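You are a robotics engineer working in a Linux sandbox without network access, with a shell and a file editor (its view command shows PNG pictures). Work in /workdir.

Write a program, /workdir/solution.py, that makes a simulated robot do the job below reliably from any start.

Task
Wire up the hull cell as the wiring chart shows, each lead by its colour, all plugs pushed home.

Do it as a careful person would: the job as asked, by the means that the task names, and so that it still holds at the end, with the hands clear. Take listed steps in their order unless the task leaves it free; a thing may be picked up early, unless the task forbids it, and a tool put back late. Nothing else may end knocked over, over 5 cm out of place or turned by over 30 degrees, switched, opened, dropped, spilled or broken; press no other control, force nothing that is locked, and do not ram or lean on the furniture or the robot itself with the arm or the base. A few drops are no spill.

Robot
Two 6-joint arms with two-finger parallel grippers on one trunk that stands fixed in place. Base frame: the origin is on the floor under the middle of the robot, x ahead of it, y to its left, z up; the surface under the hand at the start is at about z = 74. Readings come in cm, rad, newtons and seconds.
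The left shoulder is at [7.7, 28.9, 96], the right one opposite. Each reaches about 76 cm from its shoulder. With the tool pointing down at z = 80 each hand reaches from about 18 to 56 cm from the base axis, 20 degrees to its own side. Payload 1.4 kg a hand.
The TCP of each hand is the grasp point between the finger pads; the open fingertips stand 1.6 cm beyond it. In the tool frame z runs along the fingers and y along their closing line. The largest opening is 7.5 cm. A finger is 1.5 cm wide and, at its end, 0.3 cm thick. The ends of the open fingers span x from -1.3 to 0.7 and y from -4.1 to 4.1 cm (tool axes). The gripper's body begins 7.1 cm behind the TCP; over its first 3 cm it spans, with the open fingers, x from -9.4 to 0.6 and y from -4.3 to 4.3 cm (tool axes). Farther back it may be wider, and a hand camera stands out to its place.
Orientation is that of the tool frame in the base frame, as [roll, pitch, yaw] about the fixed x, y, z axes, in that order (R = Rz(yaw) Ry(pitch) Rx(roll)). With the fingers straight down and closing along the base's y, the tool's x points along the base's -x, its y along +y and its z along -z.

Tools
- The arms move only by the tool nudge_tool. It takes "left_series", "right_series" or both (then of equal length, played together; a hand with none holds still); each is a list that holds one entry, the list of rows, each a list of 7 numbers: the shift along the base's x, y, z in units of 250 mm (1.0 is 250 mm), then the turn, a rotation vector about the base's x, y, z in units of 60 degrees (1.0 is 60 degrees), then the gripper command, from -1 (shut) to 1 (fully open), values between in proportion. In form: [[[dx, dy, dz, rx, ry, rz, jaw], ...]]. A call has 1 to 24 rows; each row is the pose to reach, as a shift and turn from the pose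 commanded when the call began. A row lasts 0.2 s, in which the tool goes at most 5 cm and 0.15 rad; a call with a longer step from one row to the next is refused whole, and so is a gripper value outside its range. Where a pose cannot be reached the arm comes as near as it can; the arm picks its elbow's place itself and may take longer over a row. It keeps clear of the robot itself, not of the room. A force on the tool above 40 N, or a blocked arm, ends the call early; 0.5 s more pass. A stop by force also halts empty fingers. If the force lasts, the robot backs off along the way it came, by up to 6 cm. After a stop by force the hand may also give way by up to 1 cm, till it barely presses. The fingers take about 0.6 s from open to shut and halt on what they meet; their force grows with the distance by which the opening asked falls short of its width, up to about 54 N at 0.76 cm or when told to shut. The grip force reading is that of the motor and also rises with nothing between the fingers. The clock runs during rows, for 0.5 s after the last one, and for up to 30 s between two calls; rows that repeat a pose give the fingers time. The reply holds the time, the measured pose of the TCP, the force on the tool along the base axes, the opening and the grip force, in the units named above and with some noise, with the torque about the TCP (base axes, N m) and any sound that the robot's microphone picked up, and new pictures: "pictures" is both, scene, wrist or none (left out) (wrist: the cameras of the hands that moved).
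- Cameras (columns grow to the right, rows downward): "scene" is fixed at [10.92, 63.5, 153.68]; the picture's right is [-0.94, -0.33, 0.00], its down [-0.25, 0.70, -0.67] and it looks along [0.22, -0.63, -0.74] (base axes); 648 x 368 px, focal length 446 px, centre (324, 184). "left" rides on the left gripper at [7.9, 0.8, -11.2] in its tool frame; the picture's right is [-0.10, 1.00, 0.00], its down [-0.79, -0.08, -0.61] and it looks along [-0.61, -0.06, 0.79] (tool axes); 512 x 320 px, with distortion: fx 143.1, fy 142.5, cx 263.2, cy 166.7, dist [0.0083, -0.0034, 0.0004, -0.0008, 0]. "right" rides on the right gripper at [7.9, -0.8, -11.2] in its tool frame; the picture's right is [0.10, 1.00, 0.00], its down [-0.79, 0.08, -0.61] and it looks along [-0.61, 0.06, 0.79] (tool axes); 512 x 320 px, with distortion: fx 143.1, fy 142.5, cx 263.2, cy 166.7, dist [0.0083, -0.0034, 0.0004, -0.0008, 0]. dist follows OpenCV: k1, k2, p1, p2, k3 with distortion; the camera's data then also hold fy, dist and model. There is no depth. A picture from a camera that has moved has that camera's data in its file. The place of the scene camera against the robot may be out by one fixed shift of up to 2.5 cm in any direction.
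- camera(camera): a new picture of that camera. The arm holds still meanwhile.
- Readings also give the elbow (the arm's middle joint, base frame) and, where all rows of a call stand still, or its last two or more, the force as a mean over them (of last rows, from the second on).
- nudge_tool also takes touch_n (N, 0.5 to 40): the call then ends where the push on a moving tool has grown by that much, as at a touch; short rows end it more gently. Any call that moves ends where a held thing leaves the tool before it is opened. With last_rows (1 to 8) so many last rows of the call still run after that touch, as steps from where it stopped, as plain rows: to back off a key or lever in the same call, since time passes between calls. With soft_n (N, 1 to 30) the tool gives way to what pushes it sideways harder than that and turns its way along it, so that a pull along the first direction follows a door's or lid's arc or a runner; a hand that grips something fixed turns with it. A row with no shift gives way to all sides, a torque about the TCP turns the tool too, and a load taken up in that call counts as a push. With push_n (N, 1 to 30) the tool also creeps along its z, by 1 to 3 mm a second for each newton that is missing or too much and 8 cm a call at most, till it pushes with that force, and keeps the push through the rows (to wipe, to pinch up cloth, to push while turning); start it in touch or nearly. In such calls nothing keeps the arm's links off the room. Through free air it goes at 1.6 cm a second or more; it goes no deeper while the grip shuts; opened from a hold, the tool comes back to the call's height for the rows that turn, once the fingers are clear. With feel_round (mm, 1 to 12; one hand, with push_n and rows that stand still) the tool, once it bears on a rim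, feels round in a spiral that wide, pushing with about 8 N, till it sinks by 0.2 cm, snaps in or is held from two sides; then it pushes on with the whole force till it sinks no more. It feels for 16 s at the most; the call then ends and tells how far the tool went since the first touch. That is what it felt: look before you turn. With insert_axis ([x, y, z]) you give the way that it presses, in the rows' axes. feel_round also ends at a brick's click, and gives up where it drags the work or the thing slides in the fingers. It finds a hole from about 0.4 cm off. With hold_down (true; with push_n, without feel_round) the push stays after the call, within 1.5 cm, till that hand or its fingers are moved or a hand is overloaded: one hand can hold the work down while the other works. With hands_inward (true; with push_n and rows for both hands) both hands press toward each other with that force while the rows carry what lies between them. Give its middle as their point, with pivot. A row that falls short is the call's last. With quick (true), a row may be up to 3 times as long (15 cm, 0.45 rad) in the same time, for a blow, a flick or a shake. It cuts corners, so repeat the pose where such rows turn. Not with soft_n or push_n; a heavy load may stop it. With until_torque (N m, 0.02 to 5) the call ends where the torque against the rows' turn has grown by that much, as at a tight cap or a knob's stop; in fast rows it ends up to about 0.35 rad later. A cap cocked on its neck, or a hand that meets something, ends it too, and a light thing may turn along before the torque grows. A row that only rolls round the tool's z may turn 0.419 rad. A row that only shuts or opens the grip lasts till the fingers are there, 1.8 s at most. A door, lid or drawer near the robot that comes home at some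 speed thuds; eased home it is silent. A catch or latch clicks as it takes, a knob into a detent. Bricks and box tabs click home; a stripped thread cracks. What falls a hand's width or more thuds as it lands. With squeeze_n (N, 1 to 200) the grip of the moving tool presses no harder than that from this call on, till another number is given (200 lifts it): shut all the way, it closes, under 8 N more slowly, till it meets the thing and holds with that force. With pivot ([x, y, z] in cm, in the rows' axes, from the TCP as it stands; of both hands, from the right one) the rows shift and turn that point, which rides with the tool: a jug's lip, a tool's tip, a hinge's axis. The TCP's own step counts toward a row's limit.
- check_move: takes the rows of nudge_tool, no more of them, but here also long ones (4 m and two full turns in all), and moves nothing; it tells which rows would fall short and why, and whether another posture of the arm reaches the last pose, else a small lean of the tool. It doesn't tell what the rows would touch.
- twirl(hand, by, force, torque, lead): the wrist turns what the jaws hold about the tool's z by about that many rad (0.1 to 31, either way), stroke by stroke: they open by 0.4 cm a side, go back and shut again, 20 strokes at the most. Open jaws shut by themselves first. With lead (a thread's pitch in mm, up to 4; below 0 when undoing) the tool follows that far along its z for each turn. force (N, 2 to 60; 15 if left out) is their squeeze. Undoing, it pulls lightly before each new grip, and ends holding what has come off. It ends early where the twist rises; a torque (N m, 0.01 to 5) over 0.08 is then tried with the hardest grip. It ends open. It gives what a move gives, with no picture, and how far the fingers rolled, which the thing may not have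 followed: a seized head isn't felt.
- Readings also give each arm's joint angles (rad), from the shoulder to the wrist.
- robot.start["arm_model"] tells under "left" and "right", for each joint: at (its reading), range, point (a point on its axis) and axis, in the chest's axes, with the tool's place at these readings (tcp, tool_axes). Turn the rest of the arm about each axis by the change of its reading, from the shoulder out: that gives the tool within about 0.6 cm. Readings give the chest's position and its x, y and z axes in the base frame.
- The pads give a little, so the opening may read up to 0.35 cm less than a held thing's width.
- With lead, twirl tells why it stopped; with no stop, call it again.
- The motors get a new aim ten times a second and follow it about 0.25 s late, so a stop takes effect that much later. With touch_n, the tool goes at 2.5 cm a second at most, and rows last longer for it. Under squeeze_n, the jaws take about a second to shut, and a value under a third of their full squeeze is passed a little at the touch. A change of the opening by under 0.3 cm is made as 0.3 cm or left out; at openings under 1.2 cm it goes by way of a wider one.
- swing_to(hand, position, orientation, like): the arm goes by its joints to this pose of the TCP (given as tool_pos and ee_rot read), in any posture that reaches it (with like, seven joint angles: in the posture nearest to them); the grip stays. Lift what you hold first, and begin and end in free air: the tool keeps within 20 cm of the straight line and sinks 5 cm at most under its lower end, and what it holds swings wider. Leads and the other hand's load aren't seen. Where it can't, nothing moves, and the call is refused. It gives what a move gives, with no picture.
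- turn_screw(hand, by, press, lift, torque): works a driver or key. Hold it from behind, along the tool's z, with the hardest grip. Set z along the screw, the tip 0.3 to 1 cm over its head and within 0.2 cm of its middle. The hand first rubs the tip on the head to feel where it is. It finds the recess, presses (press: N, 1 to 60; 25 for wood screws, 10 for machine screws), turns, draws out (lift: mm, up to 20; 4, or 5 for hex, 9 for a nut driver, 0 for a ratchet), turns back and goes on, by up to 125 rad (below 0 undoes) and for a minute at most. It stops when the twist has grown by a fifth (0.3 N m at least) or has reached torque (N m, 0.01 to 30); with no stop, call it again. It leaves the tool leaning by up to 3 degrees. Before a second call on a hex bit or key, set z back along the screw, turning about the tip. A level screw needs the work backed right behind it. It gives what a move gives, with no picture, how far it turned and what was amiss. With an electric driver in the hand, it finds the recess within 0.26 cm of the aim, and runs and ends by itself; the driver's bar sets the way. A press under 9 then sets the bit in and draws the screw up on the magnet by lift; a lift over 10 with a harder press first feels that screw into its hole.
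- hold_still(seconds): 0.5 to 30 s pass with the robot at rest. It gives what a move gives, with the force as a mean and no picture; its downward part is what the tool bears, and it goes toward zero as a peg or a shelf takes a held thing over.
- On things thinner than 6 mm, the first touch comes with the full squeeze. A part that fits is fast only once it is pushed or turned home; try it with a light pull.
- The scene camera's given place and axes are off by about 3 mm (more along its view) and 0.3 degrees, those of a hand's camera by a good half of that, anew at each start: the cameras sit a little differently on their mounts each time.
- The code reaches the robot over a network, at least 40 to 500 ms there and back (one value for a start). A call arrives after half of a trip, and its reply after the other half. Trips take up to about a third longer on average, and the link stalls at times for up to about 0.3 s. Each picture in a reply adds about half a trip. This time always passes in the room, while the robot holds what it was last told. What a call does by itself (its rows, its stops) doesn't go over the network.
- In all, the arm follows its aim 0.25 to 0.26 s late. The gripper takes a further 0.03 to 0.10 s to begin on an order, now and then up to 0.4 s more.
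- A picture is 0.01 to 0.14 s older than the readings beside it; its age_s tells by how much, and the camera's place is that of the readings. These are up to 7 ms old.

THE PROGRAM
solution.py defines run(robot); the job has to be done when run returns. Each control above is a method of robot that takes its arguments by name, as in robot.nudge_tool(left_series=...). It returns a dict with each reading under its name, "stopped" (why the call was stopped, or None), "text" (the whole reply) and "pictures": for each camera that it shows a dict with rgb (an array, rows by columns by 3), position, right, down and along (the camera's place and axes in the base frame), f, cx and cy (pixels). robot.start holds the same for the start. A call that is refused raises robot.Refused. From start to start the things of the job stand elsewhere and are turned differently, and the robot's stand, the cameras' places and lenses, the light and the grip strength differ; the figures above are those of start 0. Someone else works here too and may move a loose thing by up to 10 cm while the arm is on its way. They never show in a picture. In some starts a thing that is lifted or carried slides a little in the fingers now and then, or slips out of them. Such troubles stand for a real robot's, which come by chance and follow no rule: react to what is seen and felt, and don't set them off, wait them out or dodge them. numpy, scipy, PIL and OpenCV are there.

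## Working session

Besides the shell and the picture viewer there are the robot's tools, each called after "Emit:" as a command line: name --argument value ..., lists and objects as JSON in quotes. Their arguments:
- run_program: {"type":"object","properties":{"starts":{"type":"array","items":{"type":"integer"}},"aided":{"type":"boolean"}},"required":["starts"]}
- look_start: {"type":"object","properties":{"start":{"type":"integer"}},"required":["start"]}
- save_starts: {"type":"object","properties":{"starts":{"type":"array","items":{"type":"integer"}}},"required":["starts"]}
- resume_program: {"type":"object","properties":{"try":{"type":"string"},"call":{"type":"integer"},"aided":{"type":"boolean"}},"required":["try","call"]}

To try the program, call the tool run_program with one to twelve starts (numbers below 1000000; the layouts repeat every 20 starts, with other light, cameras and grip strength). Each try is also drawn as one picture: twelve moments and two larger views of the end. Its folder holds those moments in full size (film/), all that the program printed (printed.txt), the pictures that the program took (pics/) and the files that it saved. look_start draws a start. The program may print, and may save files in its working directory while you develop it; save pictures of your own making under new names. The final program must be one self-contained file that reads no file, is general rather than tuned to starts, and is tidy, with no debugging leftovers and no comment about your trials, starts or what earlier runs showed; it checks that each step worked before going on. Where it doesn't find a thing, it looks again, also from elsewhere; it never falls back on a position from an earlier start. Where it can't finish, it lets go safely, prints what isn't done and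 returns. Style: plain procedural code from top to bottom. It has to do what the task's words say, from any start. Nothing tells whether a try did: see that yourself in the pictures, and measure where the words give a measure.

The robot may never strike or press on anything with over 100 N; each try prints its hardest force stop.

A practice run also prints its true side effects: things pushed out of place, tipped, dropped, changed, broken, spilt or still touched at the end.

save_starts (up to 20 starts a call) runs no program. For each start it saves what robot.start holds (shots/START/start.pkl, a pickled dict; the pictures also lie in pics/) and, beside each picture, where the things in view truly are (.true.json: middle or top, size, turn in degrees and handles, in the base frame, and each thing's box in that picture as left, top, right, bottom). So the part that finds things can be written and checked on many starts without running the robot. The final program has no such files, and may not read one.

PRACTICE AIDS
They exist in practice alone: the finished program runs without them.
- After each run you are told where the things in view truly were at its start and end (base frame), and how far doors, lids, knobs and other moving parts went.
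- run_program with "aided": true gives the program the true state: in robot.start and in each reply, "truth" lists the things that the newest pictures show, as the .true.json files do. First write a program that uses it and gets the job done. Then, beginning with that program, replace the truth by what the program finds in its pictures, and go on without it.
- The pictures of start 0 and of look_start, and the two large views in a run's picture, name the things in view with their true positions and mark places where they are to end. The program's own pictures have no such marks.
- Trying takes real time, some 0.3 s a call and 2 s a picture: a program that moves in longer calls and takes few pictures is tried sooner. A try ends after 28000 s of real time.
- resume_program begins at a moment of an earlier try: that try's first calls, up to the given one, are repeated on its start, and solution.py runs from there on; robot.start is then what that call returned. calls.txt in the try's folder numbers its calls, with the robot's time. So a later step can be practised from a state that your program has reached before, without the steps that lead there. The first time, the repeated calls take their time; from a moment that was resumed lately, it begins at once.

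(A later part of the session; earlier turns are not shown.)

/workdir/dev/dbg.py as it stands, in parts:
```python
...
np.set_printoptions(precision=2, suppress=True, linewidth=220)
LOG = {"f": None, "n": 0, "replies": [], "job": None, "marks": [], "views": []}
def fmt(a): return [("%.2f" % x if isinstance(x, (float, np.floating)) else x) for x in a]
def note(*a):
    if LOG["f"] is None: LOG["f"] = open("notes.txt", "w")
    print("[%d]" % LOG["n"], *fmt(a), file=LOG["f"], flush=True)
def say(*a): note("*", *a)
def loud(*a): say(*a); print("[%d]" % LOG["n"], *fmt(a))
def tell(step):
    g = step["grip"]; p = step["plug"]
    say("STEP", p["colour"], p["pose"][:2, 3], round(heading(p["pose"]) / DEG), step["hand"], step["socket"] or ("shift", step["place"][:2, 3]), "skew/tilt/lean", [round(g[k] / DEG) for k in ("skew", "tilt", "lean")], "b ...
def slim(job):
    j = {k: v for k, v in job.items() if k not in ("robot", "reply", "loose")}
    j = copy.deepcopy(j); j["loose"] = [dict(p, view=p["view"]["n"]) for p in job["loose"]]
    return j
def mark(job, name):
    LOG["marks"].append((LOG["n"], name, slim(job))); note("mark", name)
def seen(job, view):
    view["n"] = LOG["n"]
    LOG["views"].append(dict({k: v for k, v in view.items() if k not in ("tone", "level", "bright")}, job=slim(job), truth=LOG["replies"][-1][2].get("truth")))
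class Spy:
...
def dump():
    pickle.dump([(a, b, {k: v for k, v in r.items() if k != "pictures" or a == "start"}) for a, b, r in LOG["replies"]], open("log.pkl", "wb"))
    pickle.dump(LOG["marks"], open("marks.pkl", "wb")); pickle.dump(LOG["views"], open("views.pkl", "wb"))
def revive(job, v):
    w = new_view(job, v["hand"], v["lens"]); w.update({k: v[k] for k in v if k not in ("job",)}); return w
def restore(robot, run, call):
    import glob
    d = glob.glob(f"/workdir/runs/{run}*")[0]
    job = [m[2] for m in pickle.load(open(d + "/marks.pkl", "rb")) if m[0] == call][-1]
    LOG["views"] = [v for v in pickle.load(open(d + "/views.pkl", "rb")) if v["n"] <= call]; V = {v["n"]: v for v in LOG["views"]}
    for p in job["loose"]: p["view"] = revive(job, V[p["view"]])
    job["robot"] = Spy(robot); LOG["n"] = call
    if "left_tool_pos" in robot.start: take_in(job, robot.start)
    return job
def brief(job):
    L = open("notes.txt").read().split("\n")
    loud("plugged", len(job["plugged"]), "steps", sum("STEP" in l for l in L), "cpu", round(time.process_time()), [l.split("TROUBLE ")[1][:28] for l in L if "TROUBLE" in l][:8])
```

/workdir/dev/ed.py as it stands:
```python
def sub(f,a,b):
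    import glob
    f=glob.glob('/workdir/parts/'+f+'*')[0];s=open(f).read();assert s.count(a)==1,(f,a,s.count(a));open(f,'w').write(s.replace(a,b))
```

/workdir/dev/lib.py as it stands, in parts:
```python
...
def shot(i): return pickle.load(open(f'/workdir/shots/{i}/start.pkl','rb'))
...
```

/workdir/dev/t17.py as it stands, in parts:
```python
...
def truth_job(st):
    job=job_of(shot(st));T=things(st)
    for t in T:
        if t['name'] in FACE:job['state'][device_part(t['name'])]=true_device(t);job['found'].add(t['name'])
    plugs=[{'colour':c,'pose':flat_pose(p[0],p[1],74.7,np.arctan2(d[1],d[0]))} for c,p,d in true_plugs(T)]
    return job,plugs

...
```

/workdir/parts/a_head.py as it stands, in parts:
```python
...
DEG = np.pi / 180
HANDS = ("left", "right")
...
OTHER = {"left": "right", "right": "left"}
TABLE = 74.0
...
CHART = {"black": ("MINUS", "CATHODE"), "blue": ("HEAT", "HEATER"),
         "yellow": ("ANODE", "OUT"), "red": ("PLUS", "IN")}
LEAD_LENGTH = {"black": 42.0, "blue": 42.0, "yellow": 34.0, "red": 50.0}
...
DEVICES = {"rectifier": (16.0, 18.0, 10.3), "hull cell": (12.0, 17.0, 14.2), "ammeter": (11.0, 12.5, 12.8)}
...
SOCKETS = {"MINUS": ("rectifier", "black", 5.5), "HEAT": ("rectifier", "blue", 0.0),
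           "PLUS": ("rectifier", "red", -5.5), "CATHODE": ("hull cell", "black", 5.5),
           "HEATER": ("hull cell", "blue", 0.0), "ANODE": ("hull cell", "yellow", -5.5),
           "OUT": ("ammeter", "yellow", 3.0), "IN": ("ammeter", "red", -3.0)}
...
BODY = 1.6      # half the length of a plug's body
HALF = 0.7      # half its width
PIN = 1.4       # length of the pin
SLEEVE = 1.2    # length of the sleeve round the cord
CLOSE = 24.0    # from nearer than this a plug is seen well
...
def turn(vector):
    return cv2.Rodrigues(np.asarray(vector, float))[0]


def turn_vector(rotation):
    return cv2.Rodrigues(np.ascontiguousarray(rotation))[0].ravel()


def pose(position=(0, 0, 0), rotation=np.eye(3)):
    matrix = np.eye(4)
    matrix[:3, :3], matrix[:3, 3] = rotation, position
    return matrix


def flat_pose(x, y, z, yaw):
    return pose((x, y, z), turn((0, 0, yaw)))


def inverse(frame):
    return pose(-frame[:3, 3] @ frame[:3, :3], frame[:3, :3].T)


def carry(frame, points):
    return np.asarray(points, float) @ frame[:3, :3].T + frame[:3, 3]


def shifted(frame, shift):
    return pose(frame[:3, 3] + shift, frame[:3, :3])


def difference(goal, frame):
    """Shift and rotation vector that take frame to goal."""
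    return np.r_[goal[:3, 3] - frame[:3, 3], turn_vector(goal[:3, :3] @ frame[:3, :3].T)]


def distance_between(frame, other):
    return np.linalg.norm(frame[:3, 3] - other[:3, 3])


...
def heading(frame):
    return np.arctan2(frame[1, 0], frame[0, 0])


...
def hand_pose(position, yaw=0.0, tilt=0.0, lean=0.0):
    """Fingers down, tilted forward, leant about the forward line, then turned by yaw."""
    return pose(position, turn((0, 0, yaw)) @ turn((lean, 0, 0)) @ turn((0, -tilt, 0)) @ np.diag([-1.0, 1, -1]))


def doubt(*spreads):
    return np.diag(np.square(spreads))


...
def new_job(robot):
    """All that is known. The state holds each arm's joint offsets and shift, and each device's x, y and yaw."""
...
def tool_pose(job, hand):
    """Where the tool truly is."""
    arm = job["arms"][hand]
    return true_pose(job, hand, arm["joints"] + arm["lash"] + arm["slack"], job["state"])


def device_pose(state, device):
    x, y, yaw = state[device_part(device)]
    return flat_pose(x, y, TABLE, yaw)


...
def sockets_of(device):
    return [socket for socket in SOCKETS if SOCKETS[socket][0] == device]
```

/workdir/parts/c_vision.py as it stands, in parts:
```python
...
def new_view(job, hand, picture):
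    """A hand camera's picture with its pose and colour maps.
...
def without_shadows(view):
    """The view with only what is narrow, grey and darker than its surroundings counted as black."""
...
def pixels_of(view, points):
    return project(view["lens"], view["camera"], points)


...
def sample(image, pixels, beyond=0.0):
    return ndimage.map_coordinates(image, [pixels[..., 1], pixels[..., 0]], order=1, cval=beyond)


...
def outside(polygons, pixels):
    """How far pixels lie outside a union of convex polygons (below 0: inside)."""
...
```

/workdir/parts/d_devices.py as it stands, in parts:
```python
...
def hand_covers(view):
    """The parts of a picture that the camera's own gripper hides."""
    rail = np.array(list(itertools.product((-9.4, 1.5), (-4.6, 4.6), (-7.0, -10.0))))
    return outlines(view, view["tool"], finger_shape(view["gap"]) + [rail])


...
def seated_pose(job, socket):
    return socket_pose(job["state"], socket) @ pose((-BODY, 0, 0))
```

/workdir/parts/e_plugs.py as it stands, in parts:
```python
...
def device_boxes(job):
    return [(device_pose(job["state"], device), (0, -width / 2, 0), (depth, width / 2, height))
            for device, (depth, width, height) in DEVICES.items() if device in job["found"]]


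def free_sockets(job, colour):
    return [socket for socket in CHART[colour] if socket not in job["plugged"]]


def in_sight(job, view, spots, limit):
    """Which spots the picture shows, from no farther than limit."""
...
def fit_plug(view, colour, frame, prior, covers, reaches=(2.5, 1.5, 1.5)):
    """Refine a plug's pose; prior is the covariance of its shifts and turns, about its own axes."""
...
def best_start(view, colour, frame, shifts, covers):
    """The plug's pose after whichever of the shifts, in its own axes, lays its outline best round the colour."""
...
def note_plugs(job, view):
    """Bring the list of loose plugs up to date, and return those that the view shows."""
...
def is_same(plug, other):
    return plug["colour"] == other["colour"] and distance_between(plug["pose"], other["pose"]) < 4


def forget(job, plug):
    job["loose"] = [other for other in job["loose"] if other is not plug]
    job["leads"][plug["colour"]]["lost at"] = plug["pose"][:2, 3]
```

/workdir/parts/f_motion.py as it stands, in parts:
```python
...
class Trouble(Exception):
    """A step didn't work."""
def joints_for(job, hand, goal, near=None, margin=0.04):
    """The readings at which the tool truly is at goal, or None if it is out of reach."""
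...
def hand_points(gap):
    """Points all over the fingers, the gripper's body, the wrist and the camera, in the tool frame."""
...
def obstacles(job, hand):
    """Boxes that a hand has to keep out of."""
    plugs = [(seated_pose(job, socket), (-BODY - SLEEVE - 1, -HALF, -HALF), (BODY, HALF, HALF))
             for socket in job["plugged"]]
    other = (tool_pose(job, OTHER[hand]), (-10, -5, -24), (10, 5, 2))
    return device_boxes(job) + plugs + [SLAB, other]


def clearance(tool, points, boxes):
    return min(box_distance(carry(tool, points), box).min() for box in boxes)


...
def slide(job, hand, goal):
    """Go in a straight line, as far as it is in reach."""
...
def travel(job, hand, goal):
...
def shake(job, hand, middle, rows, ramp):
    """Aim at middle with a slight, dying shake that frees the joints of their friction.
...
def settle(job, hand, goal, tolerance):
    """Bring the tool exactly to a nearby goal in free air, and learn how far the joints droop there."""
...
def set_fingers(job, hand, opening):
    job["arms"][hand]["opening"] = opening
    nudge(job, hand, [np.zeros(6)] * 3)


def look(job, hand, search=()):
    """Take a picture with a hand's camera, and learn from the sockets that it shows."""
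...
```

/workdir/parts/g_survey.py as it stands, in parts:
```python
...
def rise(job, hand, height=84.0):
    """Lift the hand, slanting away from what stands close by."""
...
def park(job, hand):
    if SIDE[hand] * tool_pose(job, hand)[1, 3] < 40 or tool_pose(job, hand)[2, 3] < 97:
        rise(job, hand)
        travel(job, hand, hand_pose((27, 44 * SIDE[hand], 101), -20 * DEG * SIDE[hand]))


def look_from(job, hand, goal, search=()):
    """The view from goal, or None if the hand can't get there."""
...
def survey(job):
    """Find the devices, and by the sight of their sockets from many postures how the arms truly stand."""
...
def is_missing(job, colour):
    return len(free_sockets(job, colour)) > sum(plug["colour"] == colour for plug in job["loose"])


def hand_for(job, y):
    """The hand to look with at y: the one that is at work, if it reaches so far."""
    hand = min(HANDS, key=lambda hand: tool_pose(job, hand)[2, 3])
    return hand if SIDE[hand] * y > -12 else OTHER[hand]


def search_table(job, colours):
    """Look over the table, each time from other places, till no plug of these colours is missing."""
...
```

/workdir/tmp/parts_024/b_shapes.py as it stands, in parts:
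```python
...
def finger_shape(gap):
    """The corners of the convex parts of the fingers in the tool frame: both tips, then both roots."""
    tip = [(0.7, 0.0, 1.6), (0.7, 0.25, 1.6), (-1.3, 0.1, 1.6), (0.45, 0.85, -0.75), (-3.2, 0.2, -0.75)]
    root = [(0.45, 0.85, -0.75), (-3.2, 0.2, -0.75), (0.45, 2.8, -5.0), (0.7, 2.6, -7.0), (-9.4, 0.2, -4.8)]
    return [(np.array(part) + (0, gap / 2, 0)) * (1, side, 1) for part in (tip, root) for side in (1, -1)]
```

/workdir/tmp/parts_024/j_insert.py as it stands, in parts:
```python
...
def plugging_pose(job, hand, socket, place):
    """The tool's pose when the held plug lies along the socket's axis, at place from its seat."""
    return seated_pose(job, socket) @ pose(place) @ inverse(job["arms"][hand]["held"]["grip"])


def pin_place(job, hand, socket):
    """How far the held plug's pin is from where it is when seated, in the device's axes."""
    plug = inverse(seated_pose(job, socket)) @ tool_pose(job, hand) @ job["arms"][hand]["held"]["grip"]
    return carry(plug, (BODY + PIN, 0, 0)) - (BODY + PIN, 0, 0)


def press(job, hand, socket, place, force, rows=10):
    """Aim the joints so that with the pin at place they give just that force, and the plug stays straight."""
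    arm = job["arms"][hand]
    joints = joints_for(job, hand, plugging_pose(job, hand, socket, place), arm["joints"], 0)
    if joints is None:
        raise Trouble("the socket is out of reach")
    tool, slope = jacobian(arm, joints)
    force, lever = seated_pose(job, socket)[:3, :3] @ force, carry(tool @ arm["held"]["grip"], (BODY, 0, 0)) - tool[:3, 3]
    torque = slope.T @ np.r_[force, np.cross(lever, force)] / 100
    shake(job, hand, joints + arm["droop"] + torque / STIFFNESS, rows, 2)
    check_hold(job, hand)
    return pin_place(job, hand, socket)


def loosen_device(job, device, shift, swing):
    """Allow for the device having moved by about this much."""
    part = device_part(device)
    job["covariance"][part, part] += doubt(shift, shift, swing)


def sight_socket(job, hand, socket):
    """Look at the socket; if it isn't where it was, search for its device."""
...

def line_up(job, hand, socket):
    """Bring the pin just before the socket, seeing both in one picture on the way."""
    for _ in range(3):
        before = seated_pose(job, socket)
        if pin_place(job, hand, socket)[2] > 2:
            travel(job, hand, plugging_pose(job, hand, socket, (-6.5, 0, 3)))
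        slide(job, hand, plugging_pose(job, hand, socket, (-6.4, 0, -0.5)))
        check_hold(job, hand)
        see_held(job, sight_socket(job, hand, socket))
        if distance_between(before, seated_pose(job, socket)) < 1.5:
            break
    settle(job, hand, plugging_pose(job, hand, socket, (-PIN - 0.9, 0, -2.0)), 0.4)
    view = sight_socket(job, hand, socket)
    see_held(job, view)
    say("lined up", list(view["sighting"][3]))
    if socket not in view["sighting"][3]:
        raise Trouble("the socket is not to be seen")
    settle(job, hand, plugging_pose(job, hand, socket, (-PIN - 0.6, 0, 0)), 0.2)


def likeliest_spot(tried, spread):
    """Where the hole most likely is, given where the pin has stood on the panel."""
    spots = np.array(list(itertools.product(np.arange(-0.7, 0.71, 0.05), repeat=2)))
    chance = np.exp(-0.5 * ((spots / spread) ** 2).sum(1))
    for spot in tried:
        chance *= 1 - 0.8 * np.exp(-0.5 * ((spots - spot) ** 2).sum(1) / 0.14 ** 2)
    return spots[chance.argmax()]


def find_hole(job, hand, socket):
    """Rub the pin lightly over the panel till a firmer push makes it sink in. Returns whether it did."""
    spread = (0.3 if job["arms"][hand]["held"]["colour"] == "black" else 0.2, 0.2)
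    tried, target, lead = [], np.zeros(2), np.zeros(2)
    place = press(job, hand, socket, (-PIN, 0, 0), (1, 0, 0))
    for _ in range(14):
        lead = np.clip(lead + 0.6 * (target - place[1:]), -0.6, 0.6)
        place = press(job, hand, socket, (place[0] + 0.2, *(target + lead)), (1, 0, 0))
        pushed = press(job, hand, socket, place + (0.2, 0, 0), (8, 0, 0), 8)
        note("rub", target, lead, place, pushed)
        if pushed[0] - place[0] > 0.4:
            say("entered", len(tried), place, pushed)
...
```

```bash
cd /workdir && cat > parts/h_plan.py <<'E'
# ---------------------------------------------------------------- choosing what to do next

def new_grip(skew, tilt, lean, firm=False, back=False, high=0.0):
    """A way to take a plug. The closing fingers take out the skew; only a firm grip serves for plugging in."""
    return {"skew": skew * DEG, "tilt": tilt * DEG, "lean": lean * DEG, "firm": firm, "back": back, "high": high,
            "opening": 3.0 + abs(skew) / 25, "bite": 0.9 if firm else 0.0,
            "cost": (skew / 25) ** 2 + abs(lean) / 10 + (0 if firm else abs(tilt) / 40 + high)}


def firm_grips():
    return [new_grip(skew, 46, lean, True) for skew in (0, 12, -12, 25, -25) for lean in (0, 15, -15)]


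def shifting_grips():
    return [new_grip(skew, tilt, lean, False, back, high)
            for skew in (0, 20, -20, 40, -40) for tilt in (0, 20, -15, -30, 40) for lean in (0, 15, -15, 30, -30, 40, -40)
            for back in (False, True) for high in ((0, 0.55) if lean == 0 else (0,))]


def grasp_pose(plug, grip):
    """The tool's pose with the fingertips astride the plug, and the plug's pose in the tool once they shut."""
    spot, yaw = carry(plug, (-grip["bite"], 0, 0)), heading(plug) + grip["skew"]
    facing = yaw + np.pi * grip["back"]
    tool = hand_pose((0, 0, 0), facing, grip["tilt"], grip["lean"])
    tool = shifted(tool, spot - carry(tool, (-0.3, 0, 1.0)))
    lowest = carry(tool, np.vstack(finger_shape(2 * HALF)))[:, 2].min()
    leaning = turn((0, 0, facing)) @ turn((grip["lean"], 0, 0))
    tool = shifted(tool, leaning[:, 2] * (spot[2] - HALF + grip["high"] - lowest) / leaning[2, 2])
    taken = pose(spot, leaning @ turn((0, 0, yaw - facing)) @ turn((0, -np.arcsin(plug[2, 0]), 0)))
    return tool, inverse(tool) @ taken @ pose((grip["bite"], 0, 0))


def lifted(tool, height, ahead=0.0):
    """The tool's pose moved up and forward within the plane between the fingers."""
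    onward = np.cross(tool[:3, 1], (0, 0, 1))
    onward /= np.linalg.norm(onward)
    return shifted(tool, ahead * onward + height * np.cross(onward, tool[:3, 1]))


def can_stand(job, hand, tools, gap, margin=0.7):
    """Whether the hand can take all these poses with ease and without touching anything."""
    boxes, joints = obstacles(job, hand)[:-1], None
    if any(clearance(tool, hand_points(gap), boxes) < margin for tool in tools):
        return False
    for tool in tools:
        joints = joints_for(job, hand, tool, joints, 0.06)
        if joints is None or joints[2] < 0.35:
            return False
    return True


def hover_pose(job, hand, plug, grip):
    """A pose from which the camera looks closely and steeply down on the plug; or None."""
    for share in (0.3, 0.65, 1):
        tool = lifted(grasp_pose(plug, dict(grip, tilt=share * grip["tilt"]))[0], 8, 2)
        if can_stand(job, hand, [tool], grip["opening"]):
            return tool
    return None


def other_things(plug, points):
    """How much there is of anything but the plug's own lead at each point, from 0 to 1; nan where it is hidden."""
    view = plug["view"]
    pixels = pixels_of(view, points)
    tone = np.max([sample(view["tone"][colour], pixels, np.nan) for colour in CHART if colour != plug["colour"]], axis=0)
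    return np.where(outside(view["covers"], pixels) > 1, tone, np.nan)


def clutter(plug, grip):
    """How much of other things lies where the fingertips come down, from 0 to 1."""
    x, y, _ = carry(plug["pose"], (-grip["bite"], 0, 0))
    frame = flat_pose(x, y, TABLE + 0.4, heading(plug["pose"]) + grip["skew"])
    zone = np.array(list(itertools.product(np.linspace(-1.5, 1.0, 8), np.linspace(0.9, grip["opening"] / 2 + 0.4, 6), [0])))
    worst = max(np.nan_to_num(other_things(plug, carry(frame, zone * (1, side, 1)))).mean() for side in (1, -1))
    return min(3 * worst, 1) * (0.3 if grip["high"] else 1)


def choose_grip(job, hand, plug, grips, margin=0.7):
    """The cheapest of the grips that the hand can manage, as a step; or None."""
    misses = [miss for miss in job["misses"] if miss["hand"] == hand and not miss["socket"] and is_same(miss["plug"], plug)]
    kinds = {(grip["skew"], grip["high"]): grip for grip in grips}
    mess = {kind: clutter(plug, grip) if "view" in plug else 0 for kind, grip in kinds.items()}
    costs = [grip["cost"] + 5 * mess[grip["skew"], grip["high"]]
             + sum(1 + (miss["grip"] == grip) for miss in misses if miss["grip"]["firm"] == grip["firm"]) for grip in grips]
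    for k in np.argsort(costs, kind="stable"):
        tool = grasp_pose(plug["pose"], grips[k])[0]
        if can_stand(job, hand, [tool, lifted(tool, 5)], grips[k]["opening"], margin):
            hover = hover_pose(job, hand, plug["pose"], grips[k])
            if hover is not None:
                return {"cost": costs[k], "hand": hand, "plug": plug, "grip": grips[k], "hover": hover, "socket": None}
    return None


def socket_cost(job, hand, socket):
    """How awkward it is for the hand to push a plug into the socket; None if it can't."""
    held = grasp_pose(flat_pose(0, 0, TABLE + HALF, 0), firm_grips()[0])[1]
    joints = None
    for place in ((-6.5, 0, 3), (-2.1, 0, -2), (1, 0, 0)):
        joints = joints_for(job, hand, seated_pose(job, socket) @ pose(place) @ inverse(held), joints, 0.1)
        if joints is None or joints[2] < 0.7:
            return None
    return 3 * max(1.3 - joints[2], 0) + 1.5 * sum((miss["hand"], miss["socket"]) == (hand, socket) for miss in job["misses"])


def socket_costs(job, colour):
    costs = {(hand, socket): socket_cost(job, hand, socket) for hand in HANDS for socket in free_sockets(job, colour)}
    return {key: cost for key, cost in costs.items() if cost is not None}


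def crowding(job, plug, socket):
    """How near to the loops of the finished leads the lead's other plug will come to lie."""
    others = [other for other in job["loose"] if other["colour"] == plug["colour"] and other is not plug]
    span = [seated_pose(job, taken)[1, 3] for taken in job["plugged"]]
    if not others or not span:
        return 0
    y, reach = seated_pose(job, socket)[1, 3], LEAD_LENGTH[plug["colour"]] - 6
    end = np.clip(others[0]["pose"][1, 3], y - reach, y + reach)
    return np.clip(8 - max(end - max(span), min(span) - end), 0, 12) / 5


def plugging_steps(job, plug, sockets, margin=0.7):
    """For each hand the best way to take the plug straight to a socket; sockets holds what each costs."""
    steps, natural = [], free_sockets(job, plug["colour"])[0 if plug["pose"][1, 0] > 0 else -1]
    for hand in HANDS:
        costs = [(cost + 2.5 * (socket != natural), socket) for (by, socket), cost in sockets.items() if by == hand]
        step = choose_grip(job, hand, plug, firm_grips(), margin) if costs else None
        if step:
            steps.append(dict(step, socket=min(costs)[1], cost=step["cost"] + min(costs)[0], grip_cost=step["cost"]))
    return steps


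def steps_for(job, plug, sockets):
    """The ways to plug it in or, where it can't be gripped well as it lies, to shift it first."""
    steps = plugging_steps(job, plug, sockets)
    best = min(steps, key=lambda step: step["grip_cost"], default={"cost": 0, "grip_cost": np.inf})
    price = 2.5 + job["leads"][plug["colour"]]["shifts"]
    if best["grip_cost"] > price:
        price += max(best["cost"] - best["grip_cost"], 0)
        shifts = [choose_grip(job, hand, plug, shifting_grips()) for hand in HANDS]
        steps += [dict(step, cost=step["cost"] + price) for step in shifts if step]
    return steps


def anchor_of(job, colour):
    """Where the cord leaves the lead's other plug if that is plugged in, or None."""
    taken = [socket for socket in CHART[colour] if socket in job["plugged"]]
    return carry(seated_pose(job, taken[0]), (-BODY - SLEEVE - 2, 0, 0)) if taken else None


def place_for(job, step):
    """The tool's pose for laying the plug on a clear spot, if possible one where it can be gripped firmly."""
    hand, plug, grip = step["hand"], step["plug"], step["grip"]
    anchor, now, sockets = anchor_of(job, plug["colour"]), plug["pose"], socket_costs(job, plug["colour"])
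    patch, places = np.array(list(itertools.product(np.linspace(-3, 3, 9), np.linspace(-3, 3, 9), [-0.4]))), []
    for x, y, swing in itertools.product(range(24, 49, 3), now[1, 3] + np.arange(-15, 16, 3), (0, 30, -30, 60, -60, 90, -90)):
        frame = flat_pose(x, y, TABLE + HALF, heading(now) + swing * DEG)
        slack = np.inf if anchor is None else LEAD_LENGTH[plug["colour"]] - np.linalg.norm(carry(frame, (-6, 0, 0)) - anchor)
        if abs(y) < 33 and distance_between(frame, now) > 4 and slack > 9:
            busy = np.nan_to_num(other_things(plug, carry(frame, patch)), nan=0.1).mean()
            backward = max((now[:3, 3] - frame[:3, 3]) @ now[:3, 0], 0)
            places.append(((distance_between(frame, now) + backward) / 10 + abs(swing) / 60 + 20 * busy, frame))
    best = (np.inf, None)
    for cost, frame in sorted(places, key=lambda place: place[0])[:300]:
        tool = grasp_pose(frame @ flat_pose(0, 0, 0, -grip["skew"]), grip)[0]
        if cost < best[0] and can_stand(job, hand, [tool, lifted(tool, 7)], grip["opening"], 1.5):
            steps = plugging_steps(job, {"colour": plug["colour"], "pose": frame}, sockets, 2.5)
            cost += min([0.5 * step["grip_cost"] for step in steps], default=3 + abs(frame[0, 3] - 33) / 5)
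            best = min(best, (cost, tool), key=lambda entry: entry[0])
    if best[1] is None:
        raise Trouble("there is no place for the plug")
    return best[1]


def leads_in_order(job):
    """The unfinished leads. One that is begun comes first, then those that lie nearest to the devices,
    so that cords are drawn over one another as little as may be. One that keeps failing has to wait."""
    def rank(colour):
        xs = [plug["pose"][0, 3] for plug in job["loose"] if plug["colour"] == colour]
        misses = sum(miss["plug"]["colour"] == colour for miss in job["misses"])
        return misses // 5, len(free_sockets(job, colour)), -np.mean(xs or [0])

    return sorted((colour for colour in CHART if free_sockets(job, colour)), key=rank)


def plan(job):
    """The next step: a plug, a hand, a grip and, unless it is only to be shifted, a socket. None if there is none."""
    for colour in leads_in_order(job):
        sockets, steps = socket_costs(job, colour), []
        for plug in job["loose"]:
            for step in steps_for(job, plug, sockets) if plug["colour"] == colour else []:
                step["cost"] += 10 * max(0.7 - plug["share"], 0) + (crowding(job, plug, step["socket"]) if step["socket"] else 1)
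                steps.append(step)
        if steps:
            return min(steps, key=lambda step: step["cost"])
    return None


E
cat > parts/i_pick.py <<'E'
# ---------------------------------------------------------------- picking a plug up and putting it down

def touch_down(job, hand, tool):
    """Lower the fingertips gently from just above till they rest on the table."""
    arm = job["arms"][hand]
    joints = joints_for(job, hand, tool, arm["joints"], 0)
    if joints is None:
        raise Trouble("a pose is out of reach")
    shake(job, hand, joints + arm["droop"], 15, 9)


def go_to_plug(job, step):
    """See the plug from close by. Returns the step as it is best done then, or None if this hand is not to do it."""
    hand, plug = step["hand"], step["plug"]
    park(job, OTHER[hand])
    job["arms"][hand]["opening"] = step["grip"]["opening"]
    if distance_between(tool_pose(job, hand), step["hover"]) > 4:
        rise(job, hand)
    travel(job, hand, step["hover"])
    forget(job, plug)
    found = [other for other in note_plugs(job, look(job, hand)) if other["colour"] == plug["colour"]]
    if not any(is_same(other, plug) for other in found):
        job["decoys"].append(plug)
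    near = min(found, key=lambda other: other["range"], default=None)
    if near is None or near["range"] > CLOSE:
        return None
    steps = steps_for(job, near, socket_costs(job, plug["colour"]))
    best = min(steps, key=lambda step: step["cost"] + 1.5 * (step["hand"] != hand), default=None)
    return best if best and best["hand"] == hand else None


def see_lying(job, hand, plug):
    """The plug's pose as seen with the fingertips just above it."""
    view = without_shadows(look(job, hand))
    shifts = itertools.product([0], np.arange(-0.9, 0.91, 0.3), np.arange(-0.6, 0.61, 0.3))
    start = best_start(view, plug["colour"], plug["pose"], shifts, view["covers"])
    close = fit_plug(view, plug["colour"], start, plug["doubt"] + doubt(0.1, 0.3, 0.25, 0.02, 0.02, 0.03), view["covers"])
    note("close", close and (close["share"], (inverse(plug["pose"]) @ close["pose"])[:3, 3], close["pose"][:3, 3]))
    if close is None or close["share"] < 0.35:
        forget(job, plug)
        raise Trouble("the plug isn't where it was")
    return close["pose"]


def pick(job, step):
    """Take the plug that the hand hovers over, and lift it."""
    hand, plug, grip = step["hand"], step["plug"], step["grip"]
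    arm, tool = job["arms"][hand], grasp_pose(plug["pose"], grip)[0]
    above = 2.0 + grip["opening"] / 2 * abs(np.sin(grip["lean"]))
    arm["opening"] = grip["opening"]
    travel(job, hand, lifted(tool, 5))
    slide(job, hand, lifted(tool, above + 0.2))
    tool, held = grasp_pose(see_lying(job, hand, plug), grip)
    settle(job, hand, lifted(tool, above), 0.3)
    touch_down(job, hand, lifted(tool, 0.0 if grip["high"] else -0.25))
    error = difference(tool, tool_pose(job, hand))[:3]
    set_fingers(job, hand, 0)
    forget(job, plug)
    say("gripped", error, arm["gap"], job["reply"][hand + "_grip_force"])
    if not 1.0 < arm["gap"] < (1.55 if grip["firm"] else 1.75):
        set_fingers(job, hand, grip["opening"])
        raise Trouble("the fingers didn't shut on the plug alone")
    along = (tool @ held)[:3, 0] @ error
    arm["held"] = {"colour": plug["colour"], "grip": held @ pose((along, 0, 0)), "anchor": anchor_of(job, plug["colour"]),
                   "range": LEAD_LENGTH[plug["colour"]] - 4, "from": tool}
    job["leads"][plug["colour"]]["searches"] = 0
    rise(job, hand, 83 if grip["firm"] else 81)
    check_hold(job, hand)


def check_hold(job, hand):
    if job["arms"][hand]["gap"] < 0.9:
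        raise Trouble("the plug has slipped out")


def see_held(job, view):
    """Measure how the held plug sits in the fingers."""
    held = job["arms"][view["hand"]]["held"]
    frame, fits = view["tool"] @ held["grip"], []
    start = best_start(view, held["colour"], frame, [(0, 0, lift) for lift in np.arange(-0.9, 0.61, 0.15)], [])
    across = 0.01 if held["colour"] == "black" else 0.06    # black doesn't show against the fingers
    for pitch in (0, 12 * DEG, -12 * DEG):
        fit = fit_plug(view, held["colour"], start @ pose((0, 0, 0), turn((0, pitch, 0))), doubt(0.1, across, 0.2, 0.02, 0.06, 0.02), [])
        if fit:
            fits.append((fit["share"] - 0.5 * abs(pitch), fit["pose"]))
    if not fits:
        raise Trouble("the held plug is not to be seen")
    change = inverse(frame) @ max(fits, key=lambda fit: fit[0])[1]
    say("held", np.array([fit[0] for fit in fits]), change[:3, 3], turn_vector(change[:3, :3]) / DEG)
    held["grip"] = held["grip"] @ change


def put_down(job, hand, tool):
    """Lay the held plug on the table with the hand at this pose."""
    arm = job["arms"][hand]
    travel(job, hand, lifted(tool, 5))
    check_hold(job, hand)
    slide(job, hand, lifted(tool, 1.8))
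    touch_down(job, hand, lifted(tool, 0.1))
    set_fingers(job, hand, 3.2)
    job["leads"][arm["held"]["colour"]]["lost at"] = tool[:2, 3]
    arm["held"] = None
    slide(job, hand, lifted(tool, 9))
    note_plugs(job, look(job, hand))


E
cd dev && python - <<'E'
from ed import sub
sub('j','''def press(job, hand, socket, place, force, rows=10):''','''def press(job, hand, socket, place, force, rows=12):''')
s=open('../parts/j_insert.py').read()
s=s[:s.index('def line_up')]+'''def line_up(job, hand, socket):
    """Bring the pin just before the socket, seeing both in one picture on the way."""
    if pin_place(job, hand, socket)[0] > -3 and np.linalg.norm(pin_place(job, hand, socket)) < 4:
        slide(job, hand, plugging_pose(job, hand, socket, (-6.4, 0, 0)))
    rings = set()
    for side in (0, 0, 4, -4):
        before = seated_pose(job, socket)
        if np.linalg.norm(pin_place(job, hand, socket) - (-6.4, side, 0)) > 2:
            travel(job, hand, plugging_pose(job, hand, socket, (-6.5, side, 3)))
        slide(job, hand, plugging_pose(job, hand, socket, (-6.4, side, -0.5 - 1.2 * bool(rings))))
        check_hold(job, hand)
        view = sight_socket(job, hand, socket)
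        see_held(job, view)
        rings = set(view["sighting"][3]) | {None}
        if rings & set(sockets_of(SOCKETS[socket][0])) and distance_between(before, seated_pose(job, socket)) < 1.5:
            break
    else:
        raise Trouble("the socket is not to be seen")
    settle(job, hand, plugging_pose(job, hand, socket, (-PIN - 1.2, 0, -2.0)), 0.5)
    view = look(job, hand)
    see_held(job, view)
    say("lined up", socket in rings, socket in view["sighting"][3], len(view["sighting"][3]))
    settle(job, hand, plugging_pose(job, hand, socket, (-PIN - 1.0, 0, 0)), 0.25)


def likeliest_spot(tried, spread):
    """Where the hole most likely is, given where the pin has stood on the panel."""
    spots = np.array(list(itertools.product(np.arange(-0.7, 0.71, 0.05), repeat=2)))
    chance = np.exp(-0.5 * ((spots / spread) ** 2).sum(1))
    for spot in tried:
        chance *= 1 - 0.9 * np.exp(-0.5 * ((spots - spot) ** 2).sum(1) / 0.15 ** 2)
    return spots[chance.argmax()]


def has_snapped(job):
    return "snap" in str(job["reply"].get("heard"))


def find_hole(job, hand, socket):
    """Rub the pin lightly over the panel till a firmer push makes it sink in.

    Returns how deep the panel's face lies if it did, or else None.
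    """
    tried, target, lead, face = [], np.zeros(2), np.zeros(2), np.inf
    place = press(job, hand, socket, (0.3 - PIN, 0, 0), (1, 0, 0))
    for _ in range(12):
        lead = np.clip(lead + 0.6 * (target - place[1:]), -0.6, 0.6)
        place = press(job, hand, socket, (place[0] + 0.2, *(target + lead)), (1, 0, 0))
        pushed = press(job, hand, socket, place + (0.2, 0, 0), (10, 0, 0), 8)
        face = min(face, place[0])
        note("rub", target, lead, place, pushed)
        if pushed[0] - face > 0.5:
            say("entered", len(tried), place, pushed)
            return face
        tried.append(place[1:])
        target = likeliest_spot(tried, 0.2)
    return None


def push_home(job, hand, socket, face):
    """Push harder and harder till the plug snaps in. Bearing down as well keeps a light device from sliding."""
    start = place = pin_place(job, hand, socket)
    for force in (13, 17, 20, 23, 26, 29, 32, 35, 38):
        if has_snapped(job) or not 0.35 + force / 60 < place[0] - face + 0.1 < 2.6:
            break
        place = press(job, hand, socket, (place[0] + 0.2, *start[1:]), (force, 0, -min(force - 9, 14)), 6)
        note("push", force, place)
    say("snap" if has_snapped(job) else "NO snap", force, place[0] - face)
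    return has_snapped(job)


def plug_in(job, hand, socket):
    """Carry the held plug to the socket, push it home and let go of it."""
    arm = job["arms"][hand]
    for _ in range(2):
        line_up(job, hand, socket)
        face = find_hole(job, hand, socket)
        home = face is not None and push_home(job, hand, socket, face)
        loosen_device(job, SOCKETS[socket][0], 0.1, 0.7 * DEG)
        place = press(job, hand, socket, pin_place(job, hand, socket) - (0.3, 0, 0), (0, 0, 0), 6)
        if home:
            set_fingers(job, hand, 3.0)
            arm["held"] = None
            job["plugged"].add(socket)
            slide(job, hand, shifted(tool_pose(job, hand), seated_pose(job, socket)[:3, :3] @ (-3, 0, 5)))
            return
        for force in (6, 9, 12, 15):
            if face is not None and place[0] > face - 0.3:
                place = press(job, hand, socket, place - (0.3, 0, 0), (-force, 0, 0), 6)
    raise Trouble("the plug won't go in")


'''
open('../parts/j_insert.py','w').write(s)
E
cat > ../parts/k_run.py <<'E'
# ---------------------------------------------------------------- the job

def free_hand(job, hand):
    """After a step that failed: lay down what the hand still holds, and lift the hand clear."""
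    arm = job["arms"][hand]
    for last in (False, False, True):
        try:
            tool = tool_pose(job, hand)
            if arm["held"] and clearance(tool, hand_points(2 * HALF), device_boxes(job)) < 4:
                slide(job, hand, shifted(tool, (-5, 0, 1)))
            if arm["held"] and arm["gap"] > 0.9 and not last:
                rise(job, hand, 82)
                put_down(job, hand, arm["held"]["from"])
            elif arm["held"]:
                job["leads"][arm["held"]["colour"]]["lost at"] = tool[:2, 3]
                arm["held"] = None
                set_fingers(job, hand, 3.2)
            rise(job, hand)
            return
        except Trouble as trouble:
            print("While freeing the", hand, "hand:", trouble)


def take_step(job, step):
    hand, colour, socket = step["hand"], step["plug"]["colour"], None
    try:
        closer = go_to_plug(job, step)
        if closer is None:
            return
        step = closer
        tell(step)
        place = None if step["socket"] else place_for(job, step)
        pick(job, step)
        mark(job, "picked")
        socket = step["socket"]
        if socket:
            plug_in(job, hand, socket)
            for plug in [plug for plug in job["loose"] if plug["colour"] == colour]:    # the cord has moved it
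                forget(job, plug)
        else:
            job["leads"][colour]["shifts"] += 1
            put_down(job, hand, place)
    except Trouble as trouble:
        say("TROUBLE", trouble)
        job["misses"].append(dict(step, socket=socket))
        free_hand(job, hand)


def check_plugs(job):
    """Look at the plugs in their sockets, and strike out those that are not there."""
    unseen = set(job["plugged"])
    body = np.array(list(itertools.product((-1.3, -0.7, -0.1), (-0.3, 0.3), [0])))
    for (ahead, side), device in itertools.product(((-7, 0), (-9, 7), (-9, -7)), DEVICES):
        if unseen & set(sockets_of(device)):
            frame = device_pose(job["state"], device) @ pose((ahead, side, 14))
            view = look_from(job, hand_for(job, frame[1, 3]), hand_pose(frame[:3, 3], heading(frame), 5 * DEG))
            if view:
                view = without_shadows(dict(view, covers=hand_covers(view)))
                for socket in sorted(unseen):
                    points = carry(seated_pose(job, socket), body)
                    tone = sample(view["tone"][SOCKETS[socket][1]], pixels_of(view, points)).mean()
                    note("check", socket, tone, in_sight(job, view, points, 32).all())
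                    if tone > 0.6 and in_sight(job, view, points, 32).all():
                        unseen.remove(socket)
    job["plugged"] -= unseen
    say("checked", unseen)


def wire_up(job):
    """Plug in lead after lead, searching for a plug wherever one is missing."""
    for _ in range(60):
        mark(job, "step")
        if not leads_in_order(job):
            check_plugs(job)
            if not leads_in_order(job):
                return
        colours = leads_in_order(job)
        missing = [colour for colour in colours if is_missing(job, colour) and job["leads"][colour]["searches"] < 8]
        urgent = colours[0] in missing and job["leads"][colours[0]]["searches"] < 4 and len(free_sockets(job, colours[0])) == 1
        step = None if urgent else plan(job)
        if step:
            tell(step)
            take_step(job, step)
        elif missing:
            say("search", missing, urgent)
            search_table(job, missing[:1] if urgent else missing)
        else:
            return


E
cat > full.py <<'E'

def run(robot):
    job = new_job(Spy(robot))
    try:
        survey(job); say("devices", job["state"][18:])
        wire_up(job)
        for hand in HANDS: park(job, hand)
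    except TimeUp: loud("time is up")
    except Exception: loud(traceback.format_exc()[-600:])
    finally: dump(); brief(job)
E
python - <<'E'
s=open('dbg.py').read()
s=s.replace('''step["socket"] or ("shift", step["place"][:2, 3])''','''step["socket"] or "shift"''').replace('"cost", step["cost"])','"cost", step["cost"], "share", p["share"], "r", round(p["range"]))')
s=s.replace('''    j = {k: v for k, v in job.items() if k not in ("robot", "reply", "loose")}
    j = copy.deepcopy(j); j["loose"] = [dict(p, view=p["view"]["n"]) for p in job["loose"]]
''','''    j = copy.deepcopy({k: v for k, v in job.items() if k not in ("robot", "reply", "loose", "decoys", "misses")})
    for k in ("loose", "decoys"): j[k] = [dict(p, view=p["view"]["n"]) for p in job[k]]
    j["misses"] = [dict(m, plug=dict(m["plug"], view=None)) for m in job["misses"]]
''')
s=s.replace('''    LOG["marks"].append((LOG["n"], name, slim(job))); note("mark", name)
''','''    LOG["marks"].append((LOG["n"], name, slim(job))); note("mark", name, "cpu", round(time.process_time()))
    if name == "step" and job["reply"]["time"] > LOG["limit"] and len(job["plugged"]) < 8: raise TimeUp()
class TimeUp(Exception): pass
''')
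s=s.replace('"views": []}','"views": [], "limit": 1150}')
s=s.replace('("tone", "level", "bright")}','("tone", "level", "bright", "green")}')
s=s.replace('''for p in job["loose"]: p["view"] = revive(job, V[p["view"]])''','''for p in job["loose"]: p["view"] = without_shadows(revive(job, V[p["view"]]))
    for p in job["decoys"]: p["view"] = {"n": 0}''')
s=s.replace('sum("STEP" in l for l in L)','sum("gripped" in l for l in L)')
open('dbg.py','w').write(s)
E
cat > t18.py <<'E'
import time
from t17 import *
for st in (map(int,sys.argv[1:]) if sys.argv[1:] else range(20)):
    job,plugs=truth_job(st);t0=time.time()
    v=new_view(job,'left',shot(st)['pictures']['left']);v['covers']=[];v['tone']={k:a*0 for k,a in v['tone'].items()}
    job['loose']=[dict(p,share=1,view=v) for p in plugs];s=''
    while job['loose'] and len(s)<400:
        step=plan(job)
        if step is None:s+=' STUCK';break
        p=step['plug'];g=step['grip'];job['loose']=[q for q in job['loose'] if q is not p]
        s+=' %s%s%s'%(p['colour'][:3],'<' if p['pose'][1,0]>0 else '>',step['hand'][0].upper())+(str([round(g[k]/DEG) for k in ('skew','tilt','lean')]).replace(' ','') if g['cost']>1.1 or not g['firm'] else 's' if g['cost'] else '')
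        if step['socket']:job['plugged'].add(step['socket']);s+=':'+step['socket'][:3]
        else:
            job['leads'][p['colour']]['shifts']+=1
            try:f=place_for(job,step)@grasp_pose(p['pose'],g)[1]
            except Trouble:s+=' NOPLACE';job['misses'].append(step);job['loose'].append(p);continue
            job['loose'].append(dict(p,pose=flat_pose(*f[:3,3],heading(f))));s+='->%.0f,%.0f,%.0f'%(*f[:2,3],heading(f)/DEG)
    print(st,s,'%.0fs'%(time.time()-t0))
E
python t18.py
```

```text
0  bla>L:CAT bla<L[0,0,0]->39,31,82 bla<L:MIN blu<Ls:HEA blu>L:HEA yel<R:ANO yel>L:OUT red<R[25,46,15]:PLU red>L[-12,46,-15]:IN 2s
1  blu>Rs:HEA blu<Ls:HEA bla>L:CAT bla<L[0,0,0]->39,25,107 bla<Ls:MIN red<L:PLU red>R[0,0,0]->36,-22,-71 red>R:IN yel<R:ANO yel>Rs:OUT 2s
2  blu<R:HEA blu>R:HEA bla>L:CAT bla<Ls:MIN yel<R:ANO yel>L:OUT red<R:PLU red>R[0,0,30]->27,-32,-94 red>Rs:IN 2s
3  bla>L[12,46,15]:CAT bla<L[0,0,0]->36,31,82 bla<L:MIN blu<Ls:HEA blu>L:HEA yel<R:ANO yel>L:OUT red<L:PLU red>L:IN 2s
4  blu>Rs:HEA blu<Ls:HEA bla>L:CAT bla<L:MIN yel<R:ANO yel>Rs:OUT red<Ls:PLU red>R[25,46,-15]:IN 0s
5  blu>L:HEA blu<Ls:HEA yel<L:ANO yel>Rs:OUT bla>L:CAT bla<Ls:MIN red<L:PLU red>R[0,0,0]->30,-19,-60 red>R:IN 1s
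6  blu<R:HEA blu>R:HEA bla>L:CAT bla<R:MIN yel<R:ANO yel>Rs:OUT red<R:PLU red>R:IN 0s
7  blu>Ls:HEA blu<L[-12,46,-15]:HEA bla>Rs:CAT yel<R:ANO yel>Rs:OUT red<L:PLU red>R[0,0,0]->33,-20,-66 red>R:IN STUCK 5s
8  blu<L:HEA blu>L[0,46,15]:HEA bla<L:MIN bla>L:CAT yel<L:ANO yel>L[0,46,-15]:OUT red<L:PLU red>L:IN 0s
9  blu>R:HEA blu<Ls:HEA bla>R:CAT bla<Ls:MIN yel<R:ANO yel>R:OUT red<R:PLU red>R[25,46,-15]:IN 0s
10  bla<Ls:MIN bla>R[-20,-30,15]->45,-10,-77 bla>L:CAT blu<Ls:HEA blu>Rs:HEA yel<R:ANO yel>Rs:OUT red<L:PLU red>R[25,46,-15]:IN 1s
11  blu>L:HEA blu<L[-25,46,-15]:HEA bla>L:CAT bla<Ls:MIN yel<R:ANO yel>L:OUT red<Ls:PLU red>R[25,46,-15]:IN 0s
12  blu<L:HEA blu>L[12,46,15]:HEA bla>L:CAT bla<L[0,46,-15]:MIN yel<R:ANO yel>Rs:OUT red<R:PLU red>R[0,0,0]->27,-32,-92 red>Rs:IN 1s
13  blu<Ls:HEA blu>R[0,-30,15]->39,-16,-92 blu>L:HEA bla>L:CAT bla<L:MIN yel<R:ANO yel>L:OUT red<Ls:PLU red>L:IN 1s
14  blu<L:HEA blu>L:HEA bla<L:MIN bla>L:CAT yel<R:ANO yel>L:OUT red<L:PLU red>L:IN 1s
15  blu>R:HEA blu<R[-12,46,-15]:HEA bla>L:CAT bla<Ls:MIN yel<R:ANO yel>R:OUT red<R:PLU red>Rs:IN 0s
16  blu>L:HEA blu<L[-25,46,-15]:HEA bla<Ls:MIN bla>L:CAT yel<R:ANO yel>L:OUT red<L:PLU red>L:IN 0s
17  blu>L:HEA blu<Ls:HEA bla<L:MIN bla>L:CAT yel<R:ANO yel>L:OUT red<L:PLU red>R[0,0,-30]->27,-28,-97 red>Rs:IN 2s
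18  bla>L:CAT bla<Ls:MIN blu<Ls:HEA blu>Rs:HEA red<Ls:PLU red>R:IN yel<R:ANO yel>R[25,46,-15]:OUT 0s
19  blu<L:HEA blu>Ls:HEA bla>L:CAT bla<L[-25,46,-15]:MIN yel<R:ANO yel>L:OUT red<L:PLU red>R[0,0,0]->33,-22,-67 red>R:IN 1s
```

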